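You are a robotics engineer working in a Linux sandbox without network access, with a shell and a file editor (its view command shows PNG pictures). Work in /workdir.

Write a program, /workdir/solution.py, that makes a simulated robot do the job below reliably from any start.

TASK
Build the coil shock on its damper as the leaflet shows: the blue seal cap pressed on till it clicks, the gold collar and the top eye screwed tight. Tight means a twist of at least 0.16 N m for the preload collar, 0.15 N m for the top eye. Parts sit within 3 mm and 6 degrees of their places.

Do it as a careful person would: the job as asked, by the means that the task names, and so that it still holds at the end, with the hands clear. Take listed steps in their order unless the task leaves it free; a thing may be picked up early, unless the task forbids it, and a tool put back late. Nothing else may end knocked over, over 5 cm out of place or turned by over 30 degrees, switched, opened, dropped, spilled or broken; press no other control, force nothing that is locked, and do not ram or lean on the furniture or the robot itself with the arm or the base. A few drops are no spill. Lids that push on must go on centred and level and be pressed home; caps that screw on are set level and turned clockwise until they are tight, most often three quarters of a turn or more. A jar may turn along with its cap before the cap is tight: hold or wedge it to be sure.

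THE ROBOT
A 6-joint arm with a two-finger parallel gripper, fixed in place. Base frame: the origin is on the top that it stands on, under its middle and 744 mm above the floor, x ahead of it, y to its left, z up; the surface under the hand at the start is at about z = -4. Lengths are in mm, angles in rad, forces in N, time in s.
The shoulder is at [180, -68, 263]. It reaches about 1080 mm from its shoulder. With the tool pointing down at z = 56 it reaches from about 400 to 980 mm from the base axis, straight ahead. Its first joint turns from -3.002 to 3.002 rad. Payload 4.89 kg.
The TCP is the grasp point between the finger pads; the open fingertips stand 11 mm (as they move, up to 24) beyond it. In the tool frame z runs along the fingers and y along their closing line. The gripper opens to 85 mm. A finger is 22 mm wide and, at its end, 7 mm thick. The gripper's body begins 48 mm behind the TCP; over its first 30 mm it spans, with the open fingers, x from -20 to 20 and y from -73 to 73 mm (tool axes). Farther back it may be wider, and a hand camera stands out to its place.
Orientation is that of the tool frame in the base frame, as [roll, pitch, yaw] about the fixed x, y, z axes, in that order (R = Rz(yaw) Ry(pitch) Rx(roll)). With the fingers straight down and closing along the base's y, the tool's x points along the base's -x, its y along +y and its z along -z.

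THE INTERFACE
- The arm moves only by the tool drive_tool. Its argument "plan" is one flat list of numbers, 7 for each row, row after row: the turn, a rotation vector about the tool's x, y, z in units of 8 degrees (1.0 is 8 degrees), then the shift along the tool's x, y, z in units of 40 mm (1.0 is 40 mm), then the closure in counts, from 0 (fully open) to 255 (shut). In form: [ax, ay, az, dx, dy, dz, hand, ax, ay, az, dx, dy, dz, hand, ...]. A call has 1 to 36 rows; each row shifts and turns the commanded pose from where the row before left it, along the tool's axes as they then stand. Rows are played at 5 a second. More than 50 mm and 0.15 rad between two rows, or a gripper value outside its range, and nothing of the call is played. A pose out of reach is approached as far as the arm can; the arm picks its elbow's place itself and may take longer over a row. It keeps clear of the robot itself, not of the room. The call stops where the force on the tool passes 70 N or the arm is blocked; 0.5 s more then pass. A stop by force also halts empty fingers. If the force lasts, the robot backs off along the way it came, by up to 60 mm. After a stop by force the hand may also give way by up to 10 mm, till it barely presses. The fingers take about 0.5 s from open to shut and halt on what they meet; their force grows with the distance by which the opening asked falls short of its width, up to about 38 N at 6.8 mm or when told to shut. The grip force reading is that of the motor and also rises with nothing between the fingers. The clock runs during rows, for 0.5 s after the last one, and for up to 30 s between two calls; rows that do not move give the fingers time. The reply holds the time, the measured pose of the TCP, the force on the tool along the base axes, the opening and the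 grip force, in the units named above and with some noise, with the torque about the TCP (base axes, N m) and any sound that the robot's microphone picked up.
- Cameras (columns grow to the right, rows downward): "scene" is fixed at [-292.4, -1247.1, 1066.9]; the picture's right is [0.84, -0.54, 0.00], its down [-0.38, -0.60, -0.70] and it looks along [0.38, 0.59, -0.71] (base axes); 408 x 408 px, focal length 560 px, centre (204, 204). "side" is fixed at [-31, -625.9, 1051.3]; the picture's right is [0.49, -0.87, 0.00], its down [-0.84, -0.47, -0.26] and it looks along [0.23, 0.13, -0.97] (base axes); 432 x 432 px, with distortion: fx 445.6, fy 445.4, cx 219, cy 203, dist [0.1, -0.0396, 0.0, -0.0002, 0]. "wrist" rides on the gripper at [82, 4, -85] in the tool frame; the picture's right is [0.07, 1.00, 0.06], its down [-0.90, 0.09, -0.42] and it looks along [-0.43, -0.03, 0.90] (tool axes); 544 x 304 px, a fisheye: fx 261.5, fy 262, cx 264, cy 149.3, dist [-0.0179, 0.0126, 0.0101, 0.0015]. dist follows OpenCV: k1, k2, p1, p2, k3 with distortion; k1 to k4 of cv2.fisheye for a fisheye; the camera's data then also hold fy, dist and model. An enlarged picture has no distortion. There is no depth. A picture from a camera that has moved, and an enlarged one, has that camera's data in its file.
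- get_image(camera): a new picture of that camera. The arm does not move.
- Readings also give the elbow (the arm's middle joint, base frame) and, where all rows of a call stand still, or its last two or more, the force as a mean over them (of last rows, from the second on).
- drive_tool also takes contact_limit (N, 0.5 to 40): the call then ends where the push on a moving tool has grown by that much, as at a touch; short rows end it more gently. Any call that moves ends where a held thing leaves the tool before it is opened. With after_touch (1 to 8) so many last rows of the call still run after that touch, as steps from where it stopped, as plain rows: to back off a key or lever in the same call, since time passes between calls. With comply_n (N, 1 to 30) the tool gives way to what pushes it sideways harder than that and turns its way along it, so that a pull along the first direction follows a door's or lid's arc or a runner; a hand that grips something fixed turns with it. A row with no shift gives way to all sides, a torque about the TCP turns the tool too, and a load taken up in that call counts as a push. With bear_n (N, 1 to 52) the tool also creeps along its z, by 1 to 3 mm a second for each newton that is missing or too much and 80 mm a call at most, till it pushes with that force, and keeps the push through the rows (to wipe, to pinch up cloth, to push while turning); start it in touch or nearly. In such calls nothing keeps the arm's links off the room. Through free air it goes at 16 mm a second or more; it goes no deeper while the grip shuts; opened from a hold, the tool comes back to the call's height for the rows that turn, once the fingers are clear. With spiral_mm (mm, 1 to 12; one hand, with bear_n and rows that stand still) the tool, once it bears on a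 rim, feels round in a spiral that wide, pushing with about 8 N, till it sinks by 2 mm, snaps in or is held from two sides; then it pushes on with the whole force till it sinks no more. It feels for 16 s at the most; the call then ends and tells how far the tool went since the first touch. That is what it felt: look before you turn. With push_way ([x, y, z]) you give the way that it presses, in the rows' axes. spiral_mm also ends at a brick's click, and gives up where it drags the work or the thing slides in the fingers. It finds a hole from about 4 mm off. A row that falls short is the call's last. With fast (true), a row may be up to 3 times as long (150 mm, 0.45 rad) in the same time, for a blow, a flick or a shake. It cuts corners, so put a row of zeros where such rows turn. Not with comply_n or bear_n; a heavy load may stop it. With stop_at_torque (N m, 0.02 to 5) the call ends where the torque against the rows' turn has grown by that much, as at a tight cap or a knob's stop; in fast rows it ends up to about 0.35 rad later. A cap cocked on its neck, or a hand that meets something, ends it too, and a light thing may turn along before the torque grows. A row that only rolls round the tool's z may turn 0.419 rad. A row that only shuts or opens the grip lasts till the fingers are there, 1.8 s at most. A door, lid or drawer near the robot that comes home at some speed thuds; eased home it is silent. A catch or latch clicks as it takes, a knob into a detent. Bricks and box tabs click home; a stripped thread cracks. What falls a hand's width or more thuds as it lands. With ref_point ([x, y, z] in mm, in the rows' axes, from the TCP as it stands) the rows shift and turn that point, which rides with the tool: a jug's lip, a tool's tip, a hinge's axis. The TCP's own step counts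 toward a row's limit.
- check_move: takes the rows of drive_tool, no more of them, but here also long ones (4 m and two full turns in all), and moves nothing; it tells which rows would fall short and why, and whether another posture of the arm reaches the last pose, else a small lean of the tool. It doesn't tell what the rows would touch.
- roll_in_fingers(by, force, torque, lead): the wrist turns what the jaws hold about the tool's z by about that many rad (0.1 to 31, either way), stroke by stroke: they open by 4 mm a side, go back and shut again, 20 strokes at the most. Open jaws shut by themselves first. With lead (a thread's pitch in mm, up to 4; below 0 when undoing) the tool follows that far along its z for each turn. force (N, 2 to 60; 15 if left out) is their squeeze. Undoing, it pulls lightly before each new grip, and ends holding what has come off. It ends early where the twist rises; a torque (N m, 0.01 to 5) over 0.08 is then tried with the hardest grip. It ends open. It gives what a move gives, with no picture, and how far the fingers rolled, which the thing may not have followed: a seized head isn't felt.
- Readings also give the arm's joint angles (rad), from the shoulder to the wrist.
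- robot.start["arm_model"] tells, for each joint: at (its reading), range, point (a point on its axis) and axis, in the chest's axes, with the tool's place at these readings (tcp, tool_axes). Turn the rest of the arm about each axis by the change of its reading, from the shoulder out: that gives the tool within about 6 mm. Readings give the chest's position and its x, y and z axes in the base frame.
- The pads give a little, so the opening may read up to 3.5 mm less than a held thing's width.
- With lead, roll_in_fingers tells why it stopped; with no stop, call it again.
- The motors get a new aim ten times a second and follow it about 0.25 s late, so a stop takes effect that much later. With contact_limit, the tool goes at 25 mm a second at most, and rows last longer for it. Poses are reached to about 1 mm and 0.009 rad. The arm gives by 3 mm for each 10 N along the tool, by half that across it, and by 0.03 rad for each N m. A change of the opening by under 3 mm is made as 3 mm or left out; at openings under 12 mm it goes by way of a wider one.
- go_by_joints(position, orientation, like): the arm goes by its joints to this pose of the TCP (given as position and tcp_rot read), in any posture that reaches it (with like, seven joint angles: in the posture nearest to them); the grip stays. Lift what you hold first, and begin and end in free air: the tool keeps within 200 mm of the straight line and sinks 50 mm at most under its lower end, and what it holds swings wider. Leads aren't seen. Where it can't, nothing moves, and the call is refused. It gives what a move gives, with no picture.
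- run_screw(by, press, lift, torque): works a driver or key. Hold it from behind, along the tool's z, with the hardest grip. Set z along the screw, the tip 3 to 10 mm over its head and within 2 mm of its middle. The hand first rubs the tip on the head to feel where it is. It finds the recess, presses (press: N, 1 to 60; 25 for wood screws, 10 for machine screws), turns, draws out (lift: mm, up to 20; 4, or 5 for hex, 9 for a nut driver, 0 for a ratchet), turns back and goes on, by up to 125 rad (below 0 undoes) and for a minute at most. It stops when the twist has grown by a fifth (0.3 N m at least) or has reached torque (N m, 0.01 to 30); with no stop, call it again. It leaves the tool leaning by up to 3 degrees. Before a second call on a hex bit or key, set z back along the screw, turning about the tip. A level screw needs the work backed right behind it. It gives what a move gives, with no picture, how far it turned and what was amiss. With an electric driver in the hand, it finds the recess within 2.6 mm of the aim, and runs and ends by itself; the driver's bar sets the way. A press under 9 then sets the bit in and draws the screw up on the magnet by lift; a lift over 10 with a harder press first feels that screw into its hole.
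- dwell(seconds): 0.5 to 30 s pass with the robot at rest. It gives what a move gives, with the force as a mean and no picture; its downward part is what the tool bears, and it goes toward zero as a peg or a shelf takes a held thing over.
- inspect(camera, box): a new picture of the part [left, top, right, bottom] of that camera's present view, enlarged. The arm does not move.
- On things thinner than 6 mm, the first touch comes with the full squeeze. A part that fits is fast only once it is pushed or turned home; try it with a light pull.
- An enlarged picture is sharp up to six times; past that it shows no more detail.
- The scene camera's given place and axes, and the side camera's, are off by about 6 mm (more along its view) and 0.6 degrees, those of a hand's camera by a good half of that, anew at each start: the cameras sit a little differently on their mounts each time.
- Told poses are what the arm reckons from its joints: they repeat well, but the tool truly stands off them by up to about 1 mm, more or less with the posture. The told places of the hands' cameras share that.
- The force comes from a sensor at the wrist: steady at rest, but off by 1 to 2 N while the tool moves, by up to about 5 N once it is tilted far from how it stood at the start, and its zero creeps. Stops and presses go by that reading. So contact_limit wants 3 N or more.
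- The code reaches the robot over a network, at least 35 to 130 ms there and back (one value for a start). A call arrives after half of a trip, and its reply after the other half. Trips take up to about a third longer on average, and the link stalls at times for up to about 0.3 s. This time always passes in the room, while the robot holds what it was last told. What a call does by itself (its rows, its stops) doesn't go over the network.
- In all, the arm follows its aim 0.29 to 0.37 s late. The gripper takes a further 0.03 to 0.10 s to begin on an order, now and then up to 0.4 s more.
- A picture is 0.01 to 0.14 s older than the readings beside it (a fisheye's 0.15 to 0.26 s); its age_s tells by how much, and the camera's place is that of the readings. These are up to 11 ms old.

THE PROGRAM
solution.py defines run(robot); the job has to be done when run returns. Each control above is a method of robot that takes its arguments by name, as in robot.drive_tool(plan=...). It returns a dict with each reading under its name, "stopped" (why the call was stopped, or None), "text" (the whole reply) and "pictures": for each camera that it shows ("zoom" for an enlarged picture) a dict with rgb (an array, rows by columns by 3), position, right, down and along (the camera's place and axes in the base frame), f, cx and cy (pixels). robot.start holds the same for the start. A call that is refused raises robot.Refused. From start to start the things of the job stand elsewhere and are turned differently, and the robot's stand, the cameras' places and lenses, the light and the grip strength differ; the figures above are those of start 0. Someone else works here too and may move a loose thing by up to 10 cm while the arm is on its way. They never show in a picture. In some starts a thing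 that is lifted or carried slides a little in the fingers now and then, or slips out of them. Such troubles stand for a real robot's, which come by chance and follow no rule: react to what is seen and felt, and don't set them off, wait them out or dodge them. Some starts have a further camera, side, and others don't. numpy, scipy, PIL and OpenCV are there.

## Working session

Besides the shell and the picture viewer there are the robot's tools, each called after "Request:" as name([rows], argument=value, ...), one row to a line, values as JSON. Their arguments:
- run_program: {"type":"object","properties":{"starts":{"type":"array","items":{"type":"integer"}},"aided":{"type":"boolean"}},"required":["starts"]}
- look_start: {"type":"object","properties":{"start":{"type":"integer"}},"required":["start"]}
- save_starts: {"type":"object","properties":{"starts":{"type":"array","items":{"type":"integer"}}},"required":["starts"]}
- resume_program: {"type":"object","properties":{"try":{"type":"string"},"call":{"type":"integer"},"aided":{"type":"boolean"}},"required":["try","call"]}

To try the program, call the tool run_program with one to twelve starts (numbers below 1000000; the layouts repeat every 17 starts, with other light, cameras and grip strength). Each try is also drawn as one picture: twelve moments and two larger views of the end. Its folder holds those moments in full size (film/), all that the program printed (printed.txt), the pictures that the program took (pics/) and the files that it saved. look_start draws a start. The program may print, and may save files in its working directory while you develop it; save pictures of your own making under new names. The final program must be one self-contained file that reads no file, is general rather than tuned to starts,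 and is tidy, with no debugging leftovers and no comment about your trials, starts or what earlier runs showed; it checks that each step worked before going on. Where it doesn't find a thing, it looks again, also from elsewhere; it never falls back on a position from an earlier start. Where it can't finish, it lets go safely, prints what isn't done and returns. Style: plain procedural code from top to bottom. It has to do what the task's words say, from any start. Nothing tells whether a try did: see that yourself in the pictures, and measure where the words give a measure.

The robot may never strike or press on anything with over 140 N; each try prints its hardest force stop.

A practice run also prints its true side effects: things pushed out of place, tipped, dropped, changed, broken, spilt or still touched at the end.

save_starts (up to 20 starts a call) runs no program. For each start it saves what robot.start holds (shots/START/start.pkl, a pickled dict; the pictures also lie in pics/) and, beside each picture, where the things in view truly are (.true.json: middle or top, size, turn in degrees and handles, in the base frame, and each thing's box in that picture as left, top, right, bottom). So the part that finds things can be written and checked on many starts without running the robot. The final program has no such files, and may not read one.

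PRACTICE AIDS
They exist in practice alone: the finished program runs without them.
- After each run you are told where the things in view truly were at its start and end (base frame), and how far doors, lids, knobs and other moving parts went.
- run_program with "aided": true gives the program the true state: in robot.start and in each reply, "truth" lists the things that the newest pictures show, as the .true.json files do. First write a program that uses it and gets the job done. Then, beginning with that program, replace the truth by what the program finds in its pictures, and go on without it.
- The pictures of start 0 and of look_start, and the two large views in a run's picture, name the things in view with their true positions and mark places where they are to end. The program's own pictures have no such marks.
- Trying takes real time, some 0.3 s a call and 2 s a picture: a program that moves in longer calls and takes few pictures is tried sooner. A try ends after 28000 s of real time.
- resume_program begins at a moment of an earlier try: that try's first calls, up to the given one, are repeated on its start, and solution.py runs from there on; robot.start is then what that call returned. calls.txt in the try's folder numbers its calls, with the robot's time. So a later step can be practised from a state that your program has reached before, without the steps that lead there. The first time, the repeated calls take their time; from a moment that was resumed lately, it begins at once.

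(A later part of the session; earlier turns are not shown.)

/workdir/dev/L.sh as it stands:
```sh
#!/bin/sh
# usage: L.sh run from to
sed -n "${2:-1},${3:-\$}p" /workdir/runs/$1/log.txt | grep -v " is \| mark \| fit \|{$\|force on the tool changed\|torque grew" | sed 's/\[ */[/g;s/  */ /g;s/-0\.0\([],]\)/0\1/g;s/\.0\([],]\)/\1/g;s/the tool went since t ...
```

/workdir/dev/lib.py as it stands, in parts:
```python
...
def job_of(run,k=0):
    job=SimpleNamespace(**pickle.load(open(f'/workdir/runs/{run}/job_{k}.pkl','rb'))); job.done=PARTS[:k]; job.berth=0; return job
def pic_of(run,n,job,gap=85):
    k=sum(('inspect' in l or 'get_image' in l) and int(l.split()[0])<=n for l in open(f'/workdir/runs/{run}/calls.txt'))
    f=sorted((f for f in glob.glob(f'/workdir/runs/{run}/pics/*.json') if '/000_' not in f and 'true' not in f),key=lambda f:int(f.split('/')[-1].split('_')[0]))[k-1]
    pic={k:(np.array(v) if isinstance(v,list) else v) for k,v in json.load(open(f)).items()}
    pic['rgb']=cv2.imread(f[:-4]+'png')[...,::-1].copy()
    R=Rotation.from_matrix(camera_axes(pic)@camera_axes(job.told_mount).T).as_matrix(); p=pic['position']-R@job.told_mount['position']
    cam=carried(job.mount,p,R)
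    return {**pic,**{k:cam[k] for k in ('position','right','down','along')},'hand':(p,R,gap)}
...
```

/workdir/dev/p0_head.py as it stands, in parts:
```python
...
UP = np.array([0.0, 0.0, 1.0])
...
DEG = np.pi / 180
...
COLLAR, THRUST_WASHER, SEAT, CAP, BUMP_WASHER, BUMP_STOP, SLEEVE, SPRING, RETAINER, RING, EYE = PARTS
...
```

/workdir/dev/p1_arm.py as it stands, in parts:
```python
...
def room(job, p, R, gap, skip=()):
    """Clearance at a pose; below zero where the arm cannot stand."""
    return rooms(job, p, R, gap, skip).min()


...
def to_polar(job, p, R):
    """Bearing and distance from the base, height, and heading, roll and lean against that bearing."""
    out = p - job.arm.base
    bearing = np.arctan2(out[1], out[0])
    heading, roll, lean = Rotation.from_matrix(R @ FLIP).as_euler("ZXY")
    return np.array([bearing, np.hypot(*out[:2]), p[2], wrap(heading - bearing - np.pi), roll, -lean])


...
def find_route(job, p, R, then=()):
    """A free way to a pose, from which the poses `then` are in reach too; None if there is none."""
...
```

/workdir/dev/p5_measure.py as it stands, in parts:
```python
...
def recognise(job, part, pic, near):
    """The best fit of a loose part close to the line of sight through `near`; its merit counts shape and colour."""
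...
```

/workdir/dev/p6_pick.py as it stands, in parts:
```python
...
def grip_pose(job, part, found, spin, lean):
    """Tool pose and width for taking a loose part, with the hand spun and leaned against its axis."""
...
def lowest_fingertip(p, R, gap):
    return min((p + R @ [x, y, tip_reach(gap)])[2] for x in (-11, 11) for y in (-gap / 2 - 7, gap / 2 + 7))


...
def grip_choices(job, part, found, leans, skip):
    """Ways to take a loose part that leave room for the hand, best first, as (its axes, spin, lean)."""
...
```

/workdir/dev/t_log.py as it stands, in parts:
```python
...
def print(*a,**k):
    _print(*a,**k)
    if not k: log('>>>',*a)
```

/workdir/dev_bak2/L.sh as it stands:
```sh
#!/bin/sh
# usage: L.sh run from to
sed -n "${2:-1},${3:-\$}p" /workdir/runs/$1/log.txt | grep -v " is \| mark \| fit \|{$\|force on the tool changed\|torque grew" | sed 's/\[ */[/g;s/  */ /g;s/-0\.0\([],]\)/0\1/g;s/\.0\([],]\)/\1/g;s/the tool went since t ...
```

Request:
run_program(starts=[37,39,44,45,47,40,46,48,52,53,58,66], aided=true)

```text
start 37: the program ran to its end; ended at 1128 s after 776 calls; force stops 0; side effects: none; picture: runs/033_start37/film.png
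truly, at the start (base frame, mm): shock damper middle [171.0, 501.0, 89.0], turned 13.0 degrees; thrust washer middle [89.0, 345.0, 17.0], turned 94.0 degrees; spring seat middle [2.0, 753.0, 17.0], turned -51.0 degrees; bump washer middle [169.0, 759.0, 17.0], turned -83.0 degrees; bump stop middle [147.0, 375.0, 13.0], turned -131.0 degrees; dust sleeve middle [59.0, 781.0, 35.0], turned 126.0 degrees; coil spring middle [267.0, 229.0, 45.0], turned 53.0 degrees; spring retainer middle [36.0, 343.0, 6.0], turned -41.0 degrees; rebound ring middle [190.0, 618.0, 9.0], turned 168.0 degrees; preload collar middle [183.0, 694.0, 10.0], turned 116.0 degrees; seal cap middle [283.0, 372.0, 9.0], turned 70.0 degrees; top eye middle [69.0, 674.0, 13.0], turned 160.0 degrees; shock leaflet middle [-159.0, 464.0, 128.0], turned 103.0 degrees; spring board middle [179.0, 308.0, 7.0], turned 101.0 degrees; collar board middle [84.0, 702.0, 7.0], turned 92.0 degrees
truly, at the end (base frame, mm): shock damper middle [163.0, 500.0, 89.0], turned -19.0 degrees; thrust washer middle [163.0, 500.0, 75.0], turned 147.0 degrees; spring seat middle [162.0, 500.0, 80.0], turned -111.0 degrees; bump washer middle [163.0, 500.0, 111.0], turned -28.0 degrees; bump stop middle [162.0, 500.0, 121.0], turned -67.0 degrees; dust sleeve middle [163.0, 500.0, 116.0], turned 115.0 degrees; coil spring middle [163.0, 499.0, 120.0], turned 84.0 degrees; spring retainer middle [163.0, 500.0, 161.0], turned 32.0 degrees; rebound ring middle [162.0, 500.0, 170.0], turned 165.0 degrees; preload collar middle [163.0, 500.0, 69.0], turned -151.0 degrees; seal cap middle [163.0, 500.0, 105.0], turned 91.0 degrees; top eye middle [70.0, 674.0, 13.0], turned 160.0 degrees; collar board middle [84.0, 702.0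, 7.0], turned 92.0 degrees; teal club shirt middle [-78.0, 976.0, 30.0], its own corners (two of the hem, then the upper outer ends) [[-131.0, 938.0, -4.0], [-92.0, 996.0, -4.0], [27.0, 988.0, -4.0], [-46.0, 943.0, -4.0]], the middle of its top edge [-58.0, 958.0, 72.0], 17% lying open; shock leaflet middle [-159.0, 464.0, 128.0], turned 103.0 degrees
Trouble: there is no room to take the top eye.
Trouble: there is no room to take the top eye.
Trouble: there is no room to take the top eye.
Trouble: there is no room to take the top eye.
Trouble: there is no room to take the top eye.
Trouble: there is no room to take the top eye.
Trouble: there is no room to take the top eye.
Trouble: there is no room to take the top eye.
Trouble: there is no room to take the top eye.
Trouble: there is no room to take the top eye.
Trouble: there is no room to take the top eye.
Trouble: there is no room to take the top eye.
Not fitted: top eye.
t 1127.8 calls 776 real 1531 cpu 105

start 39: the program ran to its end; ended at 1544 s after 1008 calls; force stops 0; side effects: none; picture: runs/033_start39/film.png
truly, at the start (base frame, mm): shock damper middle [227.0, -552.0, 87.0], turned -124.0 degrees; thrust washer middle [344.0, -368.0, 17.0], turned 83.0 degrees; spring seat middle [92.0, -694.0, 8.0], turned 57.0 degrees; bump washer middle [82.0, -765.0, 17.0], turned 69.0 degrees; bump stop middle [198.0, -216.0, 12.0], turned 45.0 degrees; dust sleeve middle [279.0, -698.0, 34.0], turned -114.0 degrees; coil spring middle [208.0, -273.0, 44.0], turned 154.0 degrees; spring retainer middle [240.0, -822.0, 16.0], turned -26.0 degrees; rebound ring middle [84.0, -610.0, 3.0], turned -11.0 degrees; preload collar middle [361.0, -265.0, 9.0], turned 153.0 degrees; seal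 cap middle [385.0, -364.0, 8.0], turned -78.0 degrees; top eye middle [184.0, -835.0, 13.0], turned -150.0 degrees; shock leaflet middle [527.0, -515.0, 127.0], turned -106.0 degrees; spring board middle [269.0, -311.0, 6.0], turned -96.0 degrees; wiping cloth middle [314.0, -36.0, 14.0], its own corners [[349.0, -13.0, -5.0], [381.0, -93.0, -5.0], [234.0, -86.0, -5.0], [287.0, 91.0, -5.0]], 29% lying open
truly, at the end (base frame, mm): shock damper middle [231.0, -549.0, 87.0], turned -125.0 degrees; thrust washer middle [231.0, -549.0, 74.0], turned 169.0 degrees; spring seat middle [231.0, -549.0, 79.0], turned 25.0 degrees; bump washer middle [230.0, -550.0, 110.0], turned 28.0 degrees; bump stop middle [230.0, -549.0, 120.0], turned -45.0 degrees; dust sleeve middle [230.0, -549.0, 115.0], turned -117.0 degrees; coil spring middle [230.0, -549.0, 118.0], turned 143.0 degrees; spring retainer middle [230.0, -549.0, 159.0], turned -144.0 degrees; rebound ring middle [230.0, -549.0, 168.0], turned -30.0 degrees; preload collar middle [231.0, -549.0, 67.0], turned 18.0 degrees; seal cap middle [231.0, -549.0, 104.0], turned 32.0 degrees; top eye middle [231.0, -549.0, 191.0], turned 14.0 degrees; collar board middle [176.0, -751.0, 6.0], turned -108.0 degrees; shock leaflet middle [527.0, -515.0, 127.0], turned -106.0 degrees; spring board middle [269.0, -311.0, 6.0], turned -96.0 degrees
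Trouble: the spring retainer sat fast on its peg.
Trouble: the spring retainer sat fast on its peg.
Trouble: the spring retainer sat fast on its peg.
The coil shock is built.
t 1543.7 calls 1008 real 2524 cpu 107

start 44: the program ran to its end; ended at 1579 s after 1049 calls; force stops 0; side effects: none; picture: runs/033_start44/film.png
truly, at the start (base frame, mm): shock damper middle [285.0, -289.0, 98.0], turned -63.0 degrees; thrust washer middle [424.0, -93.0, 21.0], turned 125.0 degrees; spring seat middle [234.0, -442.0, 13.0], turned 65.0 degrees; bump washer middle [221.0, -545.0, 21.0], turned -87.0 degrees; bump stop middle [233.0, -192.0, 17.0], turned 171.0 degrees; dust sleeve middle [322.0, -586.0, 41.0], turned 93.0 degrees; coil spring middle [423.0, -7.0, 51.0], turned 56.0 degrees; spring retainer middle [286.0, -20.0, 13.0], turned -149.0 degrees; rebound ring middle [191.0, -512.0, 13.0], turned 91.0 degrees; preload collar middle [396.0, -551.0, 22.0], turned 52.0 degrees; seal cap middle [367.0, 21.0, 13.0], turned 89.0 degrees; top eye middle [353.0, -431.0, 18.0], turned 91.0 degrees; collar board middle [313.0, -500.0, 11.0], turned -92.0 degrees; shock leaflet middle [618.0, -271.0, 131.0], turned -91.0 degrees
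truly, at the end (base frame, mm): shock damper middle [285.0, -289.0, 98.0], turned -64.0 degrees; thrust washer middle [285.0, -288.0, 84.0], turned 137.0 degrees; spring seat middle [285.0, -288.0, 90.0], turned 96.0 degrees; bump washer middle [286.0, -288.0, 122.0], turned -52.0 degrees; bump stop middle [285.0, -288.0, 133.0], turned 66.0 degrees; dust sleeve middle [285.0, -288.0, 128.0], turned 110.0 degrees; coil spring middle [285.0, -289.0, 132.0], turned 6.0 degrees; spring retainer middle [285.0, -288.0, 175.0], turned 159.0 degrees; rebound ring middle [285.0, -288.0, 185.0], turned 98.0 degrees; preload collar middle [285.0, -289.0, 77.0], turned 84.0 degrees; seal cap middle [285.0, -289.0, 116.0], turned 20.0 degrees; top eye middle [285.0, -289.0, 209.0], turned 16.0 degrees; collar board middle [313.0, -500.0, 11.0], turned -92.0 degrees; spring board middle [328.0, -73.0, 11.0], turned -72.0 degrees; shock leaflet middle [618.0, -271.0, 131.0], turned -91.0 degrees
Trouble: the spring seat left the fingers.
Trouble: the seal cap left the fingers.
Trouble: the top eye does not go onto the damper.
The coil shock is built.
t 1579.2 calls 1049 real 2603 cpu 144

start 45: the program ran to its end; ended at 1557 s after 1056 calls; force stops 0; side effects: none; picture: runs/033_start45/film.png
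truly, at the start (base frame, mm): shock damper middle [395.0, -360.0, 93.0], turned 8.0 degrees; thrust washer middle [490.0, -164.0, 17.0], turned -96.0 degrees; spring seat middle [551.0, -595.0, 17.0], turned -145.0 degrees; bump washer middle [383.0, -634.0, 17.0], turned 122.0 degrees; bump stop middle [392.0, -139.0, 13.0], turned -17.0 degrees; dust sleeve middle [570.0, -507.0, 36.0], turned -122.0 degrees; coil spring middle [338.0, -196.0, 47.0], turned 28.0 degrees; spring retainer middle [398.0, -218.0, 9.0], turned -81.0 degrees; rebound ring middle [440.0, -594.0, 9.0], turned -148.0 degrees; preload collar middle [420.0, -540.0, 10.0], turned -27.0 degrees; seal cap middle [338.0, -81.0, 9.0], turned 21.0 degrees; top eye middle [495.0, -454.0, 9.0], turned 132.0 degrees; shock leaflet middle [701.0, -265.0, 127.0], turned -84.0 degrees; spring board middle [399.0, -133.0, 7.0], turned -80.0 degrees
truly, at the end (base frame, mm): shock damper middle [393.0, -359.0, 93.0], turned 7.0 degrees; thrust washer middle [394.0, -360.0, 79.0], turned -85.0 degrees; spring seat middle [394.0, -359.0, 84.0], turned -64.0 degrees; bump washer middle [393.0, -360.0, 117.0], turned -157.0 degrees; bump stop middle [393.0, -360.0, 127.0], turned -37.0 degrees; dust sleeve middle [394.0, -359.0, 122.0], turned -118.0 degrees; coil spring middle [394.0, -359.0, 126.0], turned 23.0 degrees; spring retainer middle [394.0, -360.0, 169.0], turned -93.0 degrees; rebound ring middle [394.0, -359.0, 178.0], turned -70.0 degrees; preload collar middle [393.0, -359.0, 72.0], turned 96.0 degrees; seal cap middle [393.0, -359.0, 110.0], turned -2.0 degrees; top eye middle [295.0, -546.0, 4.0], turned -179.0 degrees; collar board middle [459.0, -568.0, 7.0], turned -77.0 degrees
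Trouble: the fingers missed the rebound ring.
Trouble: the fingers met something above the top eye.
Trouble: the fingers met something above the top eye.
Trouble: the fingers met something above the top eye.
Trouble: the fingers met something beside the top eye.
Trouble: the fingers met something above the top eye.
Trouble: the fingers met something beside the top eye.
Trouble: the fingers met something above the top eye.
Trouble: the fingers met something beside the top eye.
Trouble: the fingers met something beside the top eye.
Trouble: the fingers met something above the top eye.
Trouble: the fingers met something beside the top eye.
Trouble: the fingers met something beside the top eye.
Not fitted: top eye.
t 1556.6 calls 1056 real 1879 cpu 123

start 47: the program ran to its end; ended at 1424 s after 995 calls; force stops 0; side effects: none; picture: runs/033_start47/film.png
truly, at the start (base frame, mm): shock damper middle [465.0, -312.0, 89.0], turned -63.0 degrees; thrust washer middle [449.0, -152.0, 19.0], turned 116.0 degrees; spring seat middle [540.0, -607.0, 19.0], turned -97.0 degrees; bump washer middle [388.0, -599.0, 19.0], turned 85.0 degrees; bump stop middle [351.0, -79.0, 15.0], turned -159.0 degrees; dust sleeve middle [375.0, -521.0, 36.0], turned -95.0 degrees; coil spring middle [300.0, -146.0, 46.0], turned -5.0 degrees; spring retainer middle [455.0, -567.0, 10.0], turned -119.0 degrees; rebound ring middle [421.0, -617.0, 10.0], turned -161.0 degrees; preload collar middle [371.0, -148.0, 11.0], turned -168.0 degrees; seal cap middle [505.0, -134.0, 1.0], turned -123.0 degrees; top eye middle [561.0, -541.0, 15.0], turned -82.0 degrees; collar board middle [468.0, -552.0, 9.0], turned -93.0 degrees
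truly, at the end (base frame, mm): shock damper middle [453.0, -308.0, 89.0], turned -77.0 degrees; thrust washer middle [453.0, -307.0, 76.0], turned 111.0 degrees; spring seat middle [454.0, -308.0, 81.0], turned 9.0 degrees; bump washer middle [454.0, -308.0, 111.0], turned 73.0 degrees; bump stop middle [454.0, -308.0, 121.0], turned 175.0 degrees; dust sleeve middle [454.0, -308.0, 116.0], turned -72.0 degrees; coil spring middle [453.0, -308.0, 120.0], turned -17.0 degrees; spring retainer middle [453.0, -308.0, 160.0], turned -89.0 degrees; rebound ring middle [453.0, -308.0, 169.0], turned 152.0 degrees; preload collar middle [453.0, -308.0, 69.0], turned -161.0 degrees; seal cap middle [453.0, -308.0, 105.0], turned -3.0 degrees; top eye middle [453.0, -308.0, 191.0], turned -55.0 degrees; shock leaflet middle [680.0, -143.0, 129.0], turned -78.0 degrees; collar board middle [468.0, -552.0, 9.0], turned -93.0 degrees; spring board middle [365.0, -120.0, 9.0], turned -76.0 degrees
Trouble: the fingers met something above the seal cap.
The coil shock is built.
t 1424.2 calls 995 real 2344 cpu 110

start 40: the program ran to its end; ended at 1515 s after 1010 calls; force stops 0; side effects: none; picture: runs/033_start40/film.png
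truly, at the start (base frame, mm): shock damper middle [344.0, -452.0, 87.0], turned -114.0 degrees; thrust washer middle [402.0, -289.0, 15.0], turned 100.0 degrees; spring seat middle [463.0, -706.0, 14.0], turned -16.0 degrees; bump washer middle [305.0, -698.0, 15.0], turned 97.0 degrees; bump stop middle [257.0, -188.0, 11.0], turned 63.0 degrees; dust sleeve middle [401.0, -624.0, 33.0], turned -161.0 degrees; coil spring middle [365.0, -169.0, 43.0], turned -15.0 degrees; spring retainer middle [447.0, -311.0, 6.0], turned -171.0 degrees; rebound ring middle [338.0, -620.0, 6.0], turned -121.0 degrees; preload collar middle [300.0, -652.0, 7.0], turned -5.0 degrees; seal cap middle [326.0, -246.0, 7.0], turned -55.0 degrees; top eye middle [527.0, -637.0, 6.0], turned 100.0 degrees; shock leaflet middle [631.0, -331.0, 126.0], turned -75.0 degrees; spring board middle [317.0, -258.0, 5.0], turned -78.0 degrees
truly, at the end (base frame, mm): shock damper middle [341.0, -445.0, 87.0], turned -119.0 degrees; thrust washer middle [342.0, -445.0, 73.0], turned 82.0 degrees; spring seat middle [341.0, -445.0, 79.0], turned -94.0 degrees; bump washer middle [341.0, -445.0, 110.0], turned 170.0 degrees; bump stop middle [341.0, -445.0, 120.0], turned 96.0 degrees; dust sleeve middle [341.0, -445.0, 114.0], turned -163.0 degrees; coil spring middle [341.0, -444.0, 118.0], turned -44.0 degrees; spring retainer middle [341.0, -445.0, 159.0], turned 173.0 degrees; rebound ring middle [341.0, -445.0, 168.0], turned -140.0 degrees; preload collar middle [341.0, -445.0, 67.0], turned -158.0 degrees; seal cap middle [341.0, -445.0, 104.0], turned -94.0 degrees; top eye middle [341.0, -445.0, 191.0], turned 13.0 degrees; collar board middle [389.0, -653.0, 5.0], turned -93.0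 degrees; spring board middle [317.0, -258.0, 5.0], turned -78.0 degrees; shock leaflet middle [631.0, -331.0, 126.0], turned -75.0 degrees
Trouble: the rebound ring left the fingers.
The coil shock is built.
t 1514.6 calls 1010 real 2374 cpu 100

start 46: the program ran to its end; ended at 1462 s after 966 calls; force stops 0; side effects: none; picture: runs/033_start46/film.png
truly, at the start (base frame, mm): shock damper middle [295.0, -469.0, 90.0], turned -84.0 degrees; thrust washer middle [420.0, -267.0, 18.0], turned 112.0 degrees; spring seat middle [316.0, -266.0, 9.0], turned 16.0 degrees; bump washer middle [214.0, -748.0, 18.0], turned -86.0 degrees; bump stop middle [212.0, -268.0, 14.0], turned -107.0 degrees; dust sleeve middle [346.0, -783.0, 36.0], turned 16.0 degrees; coil spring middle [357.0, -160.0, 46.0], turned -59.0 degrees; spring retainer middle [246.0, -784.0, 9.0], turned -79.0 degrees; rebound ring middle [308.0, -625.0, 9.0], turned 105.0 degrees; preload collar middle [387.0, -737.0, 19.0], turned -162.0 degrees; seal cap middle [267.0, -295.0, 9.0], turned -9.0 degrees; top eye middle [191.0, -642.0, 14.0], turned -106.0 degrees; shock leaflet middle [619.0, -375.0, 127.0], turned -92.0 degrees; spring board middle [337.0, -212.0, 8.0], turned -92.0 degrees
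truly, at the end (base frame, mm): shock damper middle [301.0, -465.0, 90.0], turned -89.0 degrees; thrust washer middle [301.0, -465.0, 76.0], turned 117.0 degrees; spring seat middle [301.0, -466.0, 82.0], turned -16.0 degrees; bump washer middle [301.0, -465.0, 113.0], turned 67.0 degrees; bump stop middle [301.0, -465.0, 123.0], turned -134.0 degrees; dust sleeve middle [301.0, -465.0, 118.0], turned 75.0 degrees; coil spring middle [302.0, -466.0, 122.0], turned -97.0 degrees; spring retainer middle [301.0, -466.0, 163.0], turned -71.0 degrees; rebound ring middle [302.0, -465.0, 172.0], turned 137.0 degrees; preload collar middle [301.0, -465.0, 70.0], turned 161.0 degrees; seal cap middle [301.0, -465.0, 107.0], turned -58.0 degrees; top eye middle [301.0, -465.0, 195.0], turned -71.0 degrees; collar board middle [300.0, -691.0, 8.0], turned -86.0 degrees; shock leaflet middle [619.0, -375.0, 127.0], turned -92.0 degrees
The coil shock is built.
t 1461.5 calls 966 real 2400 cpu 106

start 48: the program ran to its end; ended at 1360 s after 929 calls; force stops 0; side effects: none; picture: runs/033_start48/film.png
truly, at the start (base frame, mm): shock damper middle [136.0, -519.0, 87.0], turned -16.0 degrees; thrust washer middle [294.0, -379.0, 13.0], turned 79.0 degrees; spring seat middle [59.0, -819.0, 4.0], turned 7.0 degrees; bump washer middle [70.0, -767.0, 13.0], turned -109.0 degrees; bump stop middle [145.0, -324.0, 9.0], turned -144.0 degrees; dust sleeve middle [199.0, -627.0, 31.0], turned 172.0 degrees; coil spring middle [238.0, -227.0, 41.0], turned -3.0 degrees; spring retainer middle [223.0, -408.0, 4.0], turned -28.0 degrees; rebound ring middle [54.0, -685.0, 4.0], turned 85.0 degrees; preload collar middle [245.0, -777.0, 13.0],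 turned 175.0 degrees; seal cap middle [341.0, -239.0, 5.0], turned -161.0 degrees; top eye middle [129.0, -830.0, 6.0], turned 28.0 degrees; collar board middle [163.0, -719.0, 3.0], turned -93.0 degrees
truly, at the end (base frame, mm): shock damper middle [140.0, -519.0, 87.0], turned -17.0 degrees; thrust washer middle [140.0, -519.0, 73.0], turned 57.0 degrees; spring seat middle [140.0, -519.0, 78.0], turned 97.0 degrees; bump washer middle [140.0, -519.0, 110.0], turned -29.0 degrees; bump stop middle [140.0, -519.0, 120.0], turned -160.0 degrees; dust sleeve middle [140.0, -519.0, 115.0], turned 170.0 degrees; coil spring middle [140.0, -518.0, 118.0], turned -26.0 degrees; spring retainer middle [140.0, -519.0, 160.0], turned -49.0 degrees; rebound ring middle [140.0, -519.0, 170.0], turned 94.0 degrees; preload collar middle [140.0, -519.0, 66.0], turned 154.0 degrees; seal cap middle [140.0, -519.0, 104.0], turned 173.0 degrees; top eye middle [140.0, -519.0, 193.0], turned -79.0 degrees; collar board middle [163.0, -719.0, 3.0], turned -93.0 degrees; shock leaflet middle [526.0, -532.0, 124.0], turned -102.0 degrees; spring board middle [219.0, -312.0, 3.0], turned -100.0 degrees
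The coil shock is built.
t 1359.8 calls 929 real 2278 cpu 90

start 52: the program ran to its end; ended at 1363 s after 914 calls; force stops 0; side effects: none; picture: runs/033_start52/film.png
truly, at the start (base frame, mm): shock damper middle [250.0, -472.0, 83.0], turned 80.0 degrees; thrust washer middle [392.0, -318.0, 15.0], turned -90.0 degrees; spring seat middle [346.0, -745.0, 14.0], turned -80.0 degrees; bump washer middle [189.0, -754.0, 15.0], turned -100.0 degrees; bump stop middle [211.0, -213.0, 10.0], turned -108.0 degrees; dust sleeve middle [408.0, -682.0, 22.0], turned 2.0 degrees; coil spring middle [414.0, -187.0, 41.0], turned 17.0 degrees; spring retainer middle [305.0, -281.0, 5.0], turned 120.0 degrees; rebound ring middle [300.0, -631.0, 5.0], turned -97.0 degrees; preload collar middle [187.0, -706.0, 6.0], turned -45.0 degrees; seal cap middle [277.0, -166.0, 6.0], turned -18.0 degrees; top eye middle [315.0, -693.0, 10.0], turned -110.0 degrees; spring board middle [321.0, -263.0, 4.0], turned -96.0 degrees; collar board middle [268.0, -701.0, 4.0], turned -87.0 degrees
truly, at the end (base frame, mm): shock damper middle [251.0, -470.0, 83.0], turned 78.0 degrees; thrust washer middle [250.0, -470.0, 70.0], turned -102.0 degrees; spring seat middle [251.0, -470.0, 75.0], turned 69.0 degrees; bump washer middle [251.0, -470.0, 106.0], turned -137.0 degrees; bump stop middle [251.0, -470.0, 115.0], turned -128.0 degrees; dust sleeve middle [251.0, -470.0, 110.0], turned -3.0 degrees; coil spring middle [251.0, -470.0, 114.0], turned -29.0 degrees; spring retainer middle [251.0, -469.0, 154.0], turned 89.0 degrees; rebound ring middle [251.0, -470.0, 163.0], turned -97.0 degrees; preload collar middle [251.0, -470.0, 64.0],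 turned -55.0 degrees; seal cap middle [251.0, -470.0, 100.0], turned -22.0 degrees; top eye middle [251.0, -470.0, 185.0], turned 136.0 degrees; collar board middle [267.0, -701.0, 4.0], turned -87.0 degrees; spring board middle [321.0, -263.0, 4.0], turned -96.0 degrees
The coil shock is built.
t 1363.3 calls 914 real 2130 cpu 95

start 53: the program ran to its end; ended at 1499 s after 975 calls; force stops 0; side effects: none; picture: runs/033_start53/film.png
truly, at the start (base frame, mm): shock damper middle [414.0, -389.0, 93.0], turned -99.0 degrees; thrust washer middle [483.0, -185.0, 24.0], turned 103.0 degrees; spring seat middle [396.0, -255.0, 14.0], turned 141.0 degrees; bump washer middle [385.0, -650.0, 24.0], turned 67.0 degrees; bump stop middle [495.0, -232.0, 19.0], turned -177.0 degrees; dust sleeve middle [555.0, -557.0, 40.0], turned 161.0 degrees; coil spring middle [477.0, -73.0, 50.0], turned 132.0 degrees; spring retainer middle [432.0, -594.0, 14.0], turned -31.0 degrees; rebound ring middle [414.0, -702.0, 14.0], turned 93.0 degrees; preload collar middle [546.0, -660.0, 24.0], turned 17.0 degrees; seal cap middle [312.0, -188.0, 15.0], turned -66.0 degrees; top eye middle [388.0, -544.0, 19.0], turned -122.0 degrees
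truly, at the end (base frame, mm): shock damper middle [416.0, -388.0, 93.0], turned -100.0 degrees; thrust washer middle [416.0, -388.0, 79.0], turned 106.0 degrees; spring seat middle [416.0, -388.0, 84.0], turned 94.0 degrees; bump washer middle [415.0, -388.0, 115.0], turned 30.0 degrees; bump stop middle [415.0, -388.0, 125.0], turned -160.0 degrees; dust sleeve middle [416.0, -388.0, 120.0], turned 167.0 degrees; coil spring middle [416.0, -387.0, 123.0], turned 98.0 degrees; spring retainer middle [416.0, -387.0, 164.0], turned -20.0 degrees; rebound ring middle [416.0, -388.0, 173.0], turned 136.0 degrees; preload collar middle [416.0, -388.0, 73.0], turned -32.0 degrees; seal cap middle [416.0, -388.0, 109.0], turned -81.0 degrees; top eye middle [416.0, -388.0, 195.0], turned -37.0 degrees; shock leaflet middle [717.0, -272.0, 133.0], turned -77.0 degrees; collar board middle [472.0, -601.0, 13.0], turned -94.0 degrees; spring board middle [393.0, -154.0, 13.0], turned -75.0 degrees
Trouble: the thrust washer sat fast on its peg.
The coil shock is built.
t 1498.8 calls 975 real 2451 cpu 142

start 58: the program ran to its end; ended at 1458 s after 958 calls; force stops 0; side effects: none; picture: runs/033_start58/film.png
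truly, at the start (base frame, mm): shock damper middle [327.0, -380.0, 87.0], turned -125.0 degrees; thrust washer middle [449.0, -213.0, 14.0], turned -89.0 degrees; spring seat middle [474.0, -118.0, 4.0], turned -11.0 degrees; bump washer middle [375.0, -667.0, 14.0], turned 109.0 degrees; bump stop middle [319.0, -227.0, 9.0], turned -96.0 degrees; dust sleeve middle [334.0, -529.0, 32.0], turned -20.0 degrees; coil spring middle [342.0, -117.0, 42.0], turned -148.0 degrees; spring retainer middle [519.0, -600.0, 13.0], turned -105.0 degrees; rebound ring middle [396.0, -212.0, 4.0], turned -59.0 degrees; preload collar middle [474.0, -653.0, 6.0], turned 114.0 degrees; seal cap middle [343.0, -640.0, 5.0], turned -11.0 degrees; top eye middle [413.0, -582.0, 10.0], turned 72.0 degrees; collar board middle [427.0, -585.0, 3.0], turned -65.0 degrees
truly, at the end (base frame, mm): shock damper middle [335.0, -377.0, 87.0], turned -134.0 degrees; thrust washer middle [335.0, -377.0, 73.0], turned -99.0 degrees; spring seat middle [335.0, -377.0, 79.0], turned 46.0 degrees; bump washer middle [335.0, -377.0, 111.0], turned 62.0 degrees; bump stop middle [335.0, -376.0, 121.0], turned -149.0 degrees; dust sleeve middle [335.0, -377.0, 116.0], turned -19.0 degrees; coil spring middle [336.0, -378.0, 120.0], turned -176.0 degrees; spring retainer middle [335.0, -377.0, 162.0], turned -55.0 degrees; rebound ring middle [335.0, -376.0, 172.0], turned -115.0 degrees; preload collar middle [335.0, -377.0, 67.0], turned -131.0 degrees; seal cap middle [335.0, -377.0, 105.0], turned -22.0 degrees; top eye middle [335.0, -377.0, 195.0], turned -24.0 degrees; collar board middle [425.0, -587.0, 3.0], turned -64.0 degrees; spring board middle [369.0, -164.0, 3.0], turned -86.0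 degrees
Trouble: the spring retainer sat fast on its peg.
Trouble: the spring retainer left the fingers.
Trouble: the spring retainer left the fingers.
The coil shock is built.
t 1458.4 calls 958 real 2346 cpu 109

start 66: the program ran to its end; ended at 1365 s after 881 calls; force stops 0; side effects: none; picture: runs/033_start66/film.png
truly, at the start (base frame, mm): shock damper middle [346.0, -319.0, 90.0], turned -73.0 degrees; thrust washer middle [413.0, -164.0, 14.0], turned 76.0 degrees; spring seat middle [449.0, -565.0, 14.0], turned 136.0 degrees; bump washer middle [287.0, -607.0, 14.0], turned -83.0 degrees; bump stop middle [348.0, -197.0, 11.0], turned 1.0 degrees; dust sleeve middle [250.0, -511.0, 34.0], turned 101.0 degrees; coil spring middle [448.0, -30.0, 44.0], turned 9.0 degrees; spring retainer middle [346.0, -75.0, 6.0], turned -44.0 degrees; rebound ring middle [462.0, -480.0, 6.0], turned -39.0 degrees; preload collar middle [350.0, -620.0, 7.0], turned -96.0 degrees; seal cap middle [394.0, -206.0, 7.0], turned -103.0 degrees; top eye middle [444.0, -647.0, 5.0], turned -134.0 degrees; collar board middle [357.0, -534.0, 5.0], turned -75.0 degrees
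truly, at the end (base frame, mm): shock damper middle [349.0, -317.0, 90.0], turned -73.0 degrees; thrust washer middle [349.0, -318.0, 76.0], turned 168.0 degrees; spring seat middle [349.0, -318.0, 82.0], turned 119.0 degrees; bump washer middle [349.0, -318.0, 114.0], turned -72.0 degrees; bump stop middle [349.0, -318.0, 124.0], turned -69.0 degrees; dust sleeve middle [349.0, -318.0, 119.0], turned 122.0 degrees; coil spring middle [349.0, -317.0, 123.0], turned -37.0 degrees; spring retainer middle [348.0, -318.0, 165.0], turned -88.0 degrees; rebound ring middle [349.0, -318.0, 174.0], turned -13.0 degrees; preload collar middle [349.0, -317.0, 69.0], turned -13.0 degrees; seal cap middle [349.0, -317.0, 107.0], turned 169.0 degrees; top eye middle [349.0, -317.0, 198.0], turned -161.0 degrees; collar board middle [357.0, -533.0, 5.0], turned -75.0 degrees; shock leaflet middle [635.0, -258.0, 126.0], turned -90.0 degrees; spring board middle [334.0, -106.0, 5.0], turned -93.0 degrees
The coil shock is built.
t 1365.0 calls 881 real 2341 cpu 118
```

```bash
cd /workdir; n=$(grep -n "INSTALL 0" runs/033_start37/log.txt | cut -d: -f1); m=$(grep -n "INSTALL 1 " runs/033_start37/log.txt | cut -d: -f1); W=130 dev/L.sh 033_start37 $n $m | grep -v "sink\|sight_rod\|sight_held\|hover\|carry"; n=$(grep -n "INSTALL 10" runs/033_start37/log.txt | cut -d: -f1); dev/L.sh 033_start37 $n $((n+16)); n=$(grep -n "INSTALL 10" runs/033_start45/log.txt | cut -d: -f1); sed -n "$n,\$p" runs/033_start45/log.txt | grep "} examine\|hover\|!\|set_down\|} move\|fit pick" | sed 's/\[ */[/g;s/  */ /g;s/hover.*->/hover/;s/stopped in row.*commanded pos//' | cut -c1-150 | head -44
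```

```text
 149 #81 === INSTALL 0 preload collar real 426 cpu 71
 158 #84 } examine -> <[184.1 694.1 11.7] ax[0, 0, 1] score=0.82 merit=0.93 f030> TRUE [183, 694, 10] yaw 116.0 tilt 0
 180 #101 } pick_up -> <[-9.1 -0. 17. ] ax[0.85, 0, -0.53]> head -65 lean 58 gap 48.8
 206 #115 } lower_onto_rod -> True landed -0.3 F [-1.1, 0.7, -0.4]
 221 #124 twist 3.77 3.00 0.50 -> True head -140 lean 58 gap 48.3
 227 #130 } sight_on_damper -> <[171.1 501.2 74.2] ax[0, 0, 1] score=0.68 height=77.12 f035> TRUE [171, 501, 74] yaw 40.0 tilt 0
 248 #140 reach_in [-7.2 0. 14.8] 77.12 1.01 .. -> None head 74 lean 58 gap 62.3
 250 #143 sight_collar 77.12 -> 78.00 
 269 #155 twist 4.08 1.50 0.28 -> True head -128 lean 58 gap 48.3
 279 #159 sight_collar 77.02 -> 77.07 
 297 #170 twist 4.08 1.50 0.28 -> True head -128 lean 58 gap 49.7
 306 #174 sight_collar 76.10 -> 76.28 
 326 #186 twist 4.08 1.50 0.28 -> True head -128 lean 58 gap 49.9
 335 #190 sight_collar 75.31 -> 75.49 
 354 #202 twist 4.08 1.50 0.28 -> True head -128 lean 58 gap 49.7
 364 #206 sight_collar 74.52 -> 74.47 
 382 #217 twist 4.08 1.50 0.28 -> True head -129 lean 59 gap 48.3
 391 #221 sight_collar 73.50 -> 73.21 
 417 #237 twist 4.08 1.50 0.28 -> True head -135 lean 58 gap 49.9
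 427 #241 sight_collar 72.70 -> 72.21 
 432 #246 twist 4.08 1.50 0.28 -> False head 84 lean 58 gap 48.3
0.10 0.69 0.11  441 #254 } wring -> 0.58 head 83 lean 58 gap 62.3
0.10 0.90 0.08  448 #261 } wring -> 0.82 head 82 lean 59 gap 62.3
 450 #263 } screw_tight -> None head 76 lean 59 gap 75.7
 453 #267 } sight_on_damper -> <[162.6 499.6 69.4] ax[0, 0, 1] score=0.72 height=72.37 f058> TRUE [163, 500, 69] yaw -151.0 tilt 0
 453 #267 === INSTALL 1 thrust washer real 709 cpu 76
 1078 #727 === INSTALL 10 top eye real 1480 cpu 94
 1082 #730 } examine -> <[71.6 678.2 13. ] ax[0.32, 0.93, -0.17] score=0.77 merit=0.80 f126> TRUE [70, 674, 13] yaw 160.0 tilt 98
 1082 #730 hover top eye <[71.6 678.2 13. ] ax[0.32, 0.93, -0.17] score=0.77 merit=0.80 f126> .. -> None head 53 lean 42 gap 85.1
 1082 #730 } pick_up -> None head 53 lean 42 gap 85.1
 1082 #730 hover top eye <[71.6 678.2 13. ] ax[0.32, 0.93, -0.17] score=0.77 merit=0.80 f126> .. -> None head 53 lean 42 gap 85.1
 1082 #730 } pick_up -> None head 53 lean 42 gap 85.1
 1085 #731 } free_hand -> None head 53 lean 42 gap 85.1
 1085 #731 == again 10 top eye real 1486 cpu 95
 1176 #782 } examine -> <[499.7 -451.2 6.1] ax[0.78, 0.55, -0.31] score=0.81 merit=0.92 f125> TRUE [495.0, -454.0, 9.0] yaw 132.0 tilt 108
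 1176 #782 hover None head -26 lean 42 gap 84.6
 1180 #784 hover [.. 0.00 2.67] head -92 lean 44 gap 84.6
 1180 #785 fit pick_up <[498.6 -451.5 7.6] ax[0.78, 0.55, -0.31] score=0.80 f126>
 1208 #802 set_down <generator object move_clear.<locals>.poses at 0x7fdf92adcd50> -> True 
 1208 #802 } move_clear -> None head -8 lean 43 gap 39.4
 1213 #807 } examine -> None TRUE [295.0, -546.0, 4.0] yaw -179.0 tilt 98
 1224 #817 } examine -> <[295.8 -541.3 4. ] ax[-0.02, 0.99, -0.16] score=0.87 merit=0.97 f127> TRUE [295.0, -546.0, 4.0] yaw -179.0 tilt 98
 1229 #819 hover [.. 0.00 1.05] head -23 lean -39 gap 85.0
 1229 #820 fit pick_up <[294.9 -540.4 4.1] ax[-0.02, 0.99, -0.16] score=0.79 f128>
 1236 #824 !  [296.3 -533.8 30.6] [-0.2, 0.1, 1.3] 38.6
 1244 #830 } examine -> <[295.1 -540.5 2.5] ax[-0.03, 0.99, -0.14] score=0.86 merit=0.98 f129> TRUE [295.0, -546.0, 4.0] yaw -179.0 tilt 98
 1249 #832 hover [.. 0.00 1.05] head -23 lean -38 gap 85.0
 1249 #833 fit pick_up <[294.9 -539.7 4.5] ax[-0.03, 0.99, -0.14] score=0.82 f130>
 1256 #837 !  [296. -533.8 29.9] [0.7, 0.2, 1.2] 39.8
 1264 #843 } examine -> <[295.1 -540.8 2.6] ax[-0.03, 0.99, -0.15] score=0.86 merit=0.98 f131> TRUE [295.0, -546.0, 4.0] yaw -179.0 tilt 98
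 1268 #845 hover [.. 0.00 1.05] head -23 lean -38 gap 85.0
 1268 #846 fit pick_up <[295. -539.7 4.3] ax[-0.03, 0.99, -0.15] score=0.82 f132>
 1279 #853 !  [296.5 -534. 30. ] [0.5, 0.8, 0.6] 39.4
 1287 #859 } examine -> <[295. -540.8 2.4] ax[-0.03, 0.99, -0.14] score=0.86 merit=0.98 f133> TRUE [295.0, -546.0, 4.0] yaw -179.0 tilt 98
 1292 #861 hover [.. 0.00 1.05] head -23 lean -38 gap 85.0
 1292 #862 fit pick_up <[295.1 -539.6 4.5] ax[-0.03, 0.99, -0.14] score=0.80 f134>
 1311 #877 !  [296.5 -533.3 29.8] [-0.1, 1.9, 2.9] 39.4
 1313 #878 !  [296.7 -533.3 30. ] [-0.3, -0.2, 1.7] 39.4
 1320 #884 } examine -> <[295.2 -540.5 2.1] ax[-0.03, 0.99, -0.14] score=0.87 merit=0.99 f135> TRUE [295.0, -546.0, 4.0] yaw -179.0 tilt 98
 1325 #886 hover [.. 0.00 1.05] head -23 lean -38 gap 84.6
 1325 #887 fit pick_up <[295. -540.2 4.3] ax[-0.03, 0.99, -0.14] score=0.79 f136>
 1334 #892 !  [296.2 -533.9 30.2] [-0.3, 0.0, 1.5] 38.6
 1341 #898 } examine -> <[295.1 -540.9 2.7] ax[-0.03, 0.99, -0.14] score=0.86 merit=0.98 f137> TRUE [295.0, -546.0, 4.0] yaw -179.0 tilt 98
 1346 #900 hover [.. 0.00 1.05] head -23 lean -38 gap 85.0
 1346 #901 fit pick_up <[295.1 -540. 4.6] ax[-0.03, 0.99, -0.14] score=0.80 f138>
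 1367 #917 !  [297.3 -533.8 29.4] [-0.1, 1.0, 3.7] 40.2
 1368 #918 !  [297.3 -533.7 29.5] [-0.7, 0.3, 2.4] 39.8
 1376 #924 } examine -> <[294.9 -540.8 2.4] ax[-0.03, 0.99, -0.14] score=0.85 merit=0.97 f139> TRUE [295.0, -546.0, 4.0] yaw -179.0 tilt 98
 1381 #926 hover [.. 0.00 1.05] head -23 lean -38 gap 85.0
 1381 #927 fit pick_up <[294.9 -539.9 4.3] ax[-0.03, 0.99, -0.14] score=0.80 f140>
 1391 #934 !  [296.4 -533.4 30.2] [0.3, -0.3, 1.5] 39.4
 1399 #940 } examine -> <[295.3 -541.3 3.9] ax[-0.02, 0.99, -0.16] score=0.85 merit=0.97 f141> TRUE [295.0, -546.0, 4.0] yaw -179.0 tilt 98
 1404 #942 hover [.. 0.00 1.05] head -23 lean -39 gap 84.6
 1404 #943 fit pick_up <[294.9 -540.7 3.9] ax[-0.02, 0.99, -0.16] score=0.81 f142>
 1426 #960 !  [296.6 -533.5 29.9] [-0.7, 0.5, 3.6] 39.4
 1428 #961 !  [296.5 -533.5 30.1] [-0.5, -0.6, 2.0] 39.4
 1435 #967 } examine -> <[294.9 -540.7 2.6] ax[-0.03, 0.99, -0.15] score=0.87 merit=0.99 f143> TRUE [295.0, -546.0, 4.0] yaw -179.0 tilt 98
 1440 #969 hover [.. 0.00 1.05] head -23 lean -39 gap 84.6
```

```bash
cd /workdir && cat > /tmp/q.py <<'E'
exec(open('/workdir/dev/lib.py').read())
for run,n,near in (('033_start37',730,[71.6,678.2,13]),('033_start45',782,[499.7,-451.2,6.1])):
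    job=job_of(run,10); pic=pic_of(run,n,job); job.p,job.R,job.gap=pic['hand']
    f=recognise(job,EYE,pic,np.array(near)); print(f.axes.T.round(2).tolist(),f.centre,job.table)
    def shortfall(j,p): return ''
    ch=grip_choices(job,EYE,f,EYE.leans,[])
    for axes,spin,lean in ch:
        p,R,w=grip_pose(job,EYE,f,spin,lean)
        print(' ',round(spin/DEG),round(lean/DEG),to_polar(job,p,R)[3:]/DEG,room(job,p+50*UP,R,85,['top eye']).round(),bool(find_route(job,p+50*UP,R)))
    if not ch:
      for spin in range(4):
        p,R,w=grip_pose(job,EYE,f,spin*np.pi/2,80*DEG); print('  x',spin,R[2].round(2),lowest_fingertip(p,R,w)-job.table,room(job,p,R,w,['top eye']),to_polar(job,p,R)[3:]/DEG)
E
python3 /tmp/q.py; grep "fit sight_collar" runs/033_start37/log.txt | cut -c1-70;  n=$(grep -n "INSTALL 10" runs/033_start44/log.txt | cut -d: -f1); W=140 dev/L.sh 033_start44 $n | grep -v "sight_rod\|sink.*True\|sight_held" | head -48
```

```text
[[-0.13, -0.13, -0.98], [-0.94, 0.34, 0.07], [0.32, 0.93, -0.17]] [ 71.6  678.17  12.97] -3.472491201151668
  x 0 [-0.34 -0.07 -0.94] 9.679837264881309 -inf [161.34   4.2  -19.71]
  x 1 [-0.15 -0.98  0.1 ] 1.8575897903207985 -77.21118689878054 [  48.81   79.43 -123.56]
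  x 2 [0.01 0.07 1.  ] 9.679310356820773 -333.7387697454908 [-59.43  -4.2  179.71]
  x 3 [-0.18  0.98 -0.04] 1.857592297867241 -inf [-134.01  -79.43  -76.44]
[[-0.05, -0.43, -0.9], [-0.63, 0.71, -0.31], [0.78, 0.55, -0.31]] [ 499.76 -451.32    6.23] -5.567657156319456
  x 0 [-0.46  0.31 -0.83] 3.3306368926356065 -50.33128476824342 [-93.19 -18.14 -28.86]
  x 1 [-0.36 -0.9  -0.25] -2.4129360687197376 -inf [-139.93   64.06  -54.62]
  x 2 [-0.15 -0.31  0.94] 3.33062526129965 -inf [  87.52   18.14 -171.14]
  x 3 [-0.25  0.9   0.36] -2.4129410969606404 -259.4141084432747 [  39.12  -64.06 -145.38]
   250 #143    fit sight_collar <[170.2 501.2  -3.5] ax[0.0, 0.0, 1.0]
   279 #159    fit sight_collar <[168.3 500.2  -3.5] ax[0.0, 0.0, 1.0]
   306 #174    fit sight_collar <[167.3 499.5  -3.5] ax[0.0, 0.0, 1.0]
   335 #190    fit sight_collar <[167.1 498.4  -3.5] ax[0.0, 0.0, 1.0]
   364 #206    fit sight_collar <[165.1 499.7  -3.5] ax[0.0, 0.0, 1.0]
   391 #221    fit sight_collar <[163.7 500.   -3.5] ax[0.0, 0.0, 1.0]
   427 #241    fit sight_collar <[162.4 498.8  -3.5] ax[0.0, 0.0, 1.0]
 1114 #757 === INSTALL 10 top eye real 1472 cpu 127
 1117 #760 } examine -> <[359.9 -429.9 17. ] ax[0.99, 0, -0.13] score=0.79 merit=0.90 f131> TRUE [353, -430, 18] yaw 91.0 tilt 98
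 1124 #762 hover top eye <[359.9 -429.9 17. ] ax[0.99, 0, -0.13] score=0.79 merit=0.90 f131> .. -> [.. 0.00 1.05] head -125 lean -38 gap 85.
 1146 #780 } pick_up -> <[6.6 0. 19.8] ax[0.87, 0, -0.5]> head -124 lean -38 gap 26.3
 1154 #782 carry_to_rod top eye <[6.6 0. 19.8] ax[0.87, 0, -0.5]> 75 -> None head 63 lean 60 gap 26.3
 1170 #797 sink [-16.1 0. 31.4] 177.20 0.60 -> False [0.3 0.3] z 185.6
 1171 #798 sink [-16.1 0. 31.4] 177.20 0.60 -> False [0.3 0.3] z 185.6
 1171 #798 } lower_onto_rod -> True landed 3.9 F [1.3, -0.9, 2.1]
 1182 #805 twist 3.77 2.50 0.50 -> True head -88 lean 60 gap 26.3
 1192 #809 carry_to_rod top eye <[5.5 0.1 19. ] ax[0.87, 0, -0.5] score=0.69 f133> 30 -> None head 24 lean 60 gap 26.3
 1206 #822 sink [-17.2 1.9 29.3] 177.20 0.60 -> False [0.2 -0.5] z 184.8
 1207 #823 sink [-17.2 1.9 29.3] 177.20 0.60 -> False [0.4 -0.6] z 184.4
 1207 #823 } lower_onto_rod -> True landed 2.7 F [0.1, -0.6, 1.6]
 1215 #828 twist 3.77 2.50 0.50 -> True head -88 lean 65 gap 26.3
 1228 #832 carry_to_rod top eye <[5.3 0.1 18.9] ax[0.9, -0.07, -0.42] score=0.71 f137> 90 -> None head 76 lean 65 gap 25.9
 1237 #841 sink [-18. 4.5 27.1] 177.20 0.60 -> False [0.4 0.3] z 184.7
 1238 #842 sink [-18. 4.5 27.1] 177.20 0.60 -> False [0.3 -0.2] z 184.6
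 1238 #842 } lower_onto_rod -> True landed 2.9 F [1.7, -0.2, 1.3]
 1250 #849 twist 3.77 2.50 0.50 -> True head -88 lean 69 gap 25.9
 1262 #853 carry_to_rod top eye <[5. 0.1 18.6] ax[0.92, -0.18, -0.34] score=0.81 f140> 60 -> None head 49 lean 70 gap 25.9
 1272 #863 sink [-18.5 4.6 25.4] 177.20 0.60 -> False [-0.4 0.3] z 185.7
 1273 #864 sink [-18.5 4.6 25.4] 177.20 0.60 -> False [-0.4 0.3] z 185.7
 1273 #864 } lower_onto_rod -> True landed 4.0 F [1.3, -0.6, 2.4]
 1282 #870 twist 3.77 2.50 0.50 -> True head -83 lean 74 gap 25.9
 1288 #872 >>> Trouble: the top eye does not go onto the damper.
 1304 #878 set_down [[[366.9 -428.1 36.7] ..] [[250. -81.1 27.7] ..] [[323. -81.1 27.7] ..]] -> True 
 1304 #878 } free_hand -> None head -124 lean -38 gap 39.2
 1304 #878 == again 10 top eye real 1888 cpu 131
 1328 #894 follow_damper -> False 
 1328 #894 } sight_on_damper -> None TRUE [351, -430, 18] yaw 103.0 tilt 98
 1332 #897 } examine -> <[356.9 -428.4 16.5] ax[0.97, 0.2, -0.15] score=0.76 merit=0.87 f152> TRUE [351, -430, 18] yaw 103.0 tilt 98
 1338 #899 hover top eye <[356.9 -428.4 16.5] ax[0.97, 0.2, -0.15] score=0.76 merit=0.87 f152> .. -> [.. 0.00 1.05] head -113 lean -39 gap 8
 1356 #913 } pick_up -> <[6.8 -0. 20.2] ax[0.87, -0.01, -0.49]> head -113 lean -39 gap 26.3
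 1364 #915 carry_to_rod top eye <[6.8 -0. 20.2] ax[0.87, -0.01, -0.49]> 75 -> None head 63 lean 60 gap 26.3
 1372 #922 sink [-15.3 0.1 32.1] 177.20 0.60 -> False [0.6 -0.3] z 182.0
 1372 #922 } lower_onto_rod -> True landed 0.3 F [2.2, -2.2, 0.4]
 1383 #929 twist 3.77 2.50 0.50 -> True head -88 lean 61 gap 26.3
 1390 #936 } sight_on_damper -> <[286.4 -288.7 218.7] ax[0.01, 0.01, 1] score=0.71 height=203.79 f157> TRUE [285, -289, 213] yaw 128.0 tilt 
 1403 #941 reach_in [-0. 0. 17.7] 203.79 0 [2.24] -> None head -0 lean -0 gap 39.2
 1412 #944 twist 3.14 1.25 0.21 -> True head -180 lean 0 gap 14.8
 1436 #956 twist 3.14 1.25 0.21 -> True head -180 lean 1 gap 14.8
 1460 #968 twist 3.14 1.25 0.21 -> True head -180 lean 0 gap 14.8
 1480 #976 twist 3.14 1.25 0.21 -> True head -179 lean 0 gap 14.8
 1498 #983 twist 3.14 1.25 0.21 -> True head -180 lean 0 gap 14.8
 1516 #990 twist 3.14 1.25 0.21 -> True head -180 lean 1 gap 14.8
 1535 #1000 twist 3.14 1.25 0.21 -> False head -98 lean -0 gap 14.8
0.00 0.13 0.17 0.16 0.19 0.24 0.23 0.29 0.27 0.30 0.38 0.01  1561 #1035 } wring -> 0.37 head -112 lean 0 gap 39.6
0.01 0.39 0.01  1568 #1042 } wring -> 0.38 head -114 lean 0 gap 39.6
```

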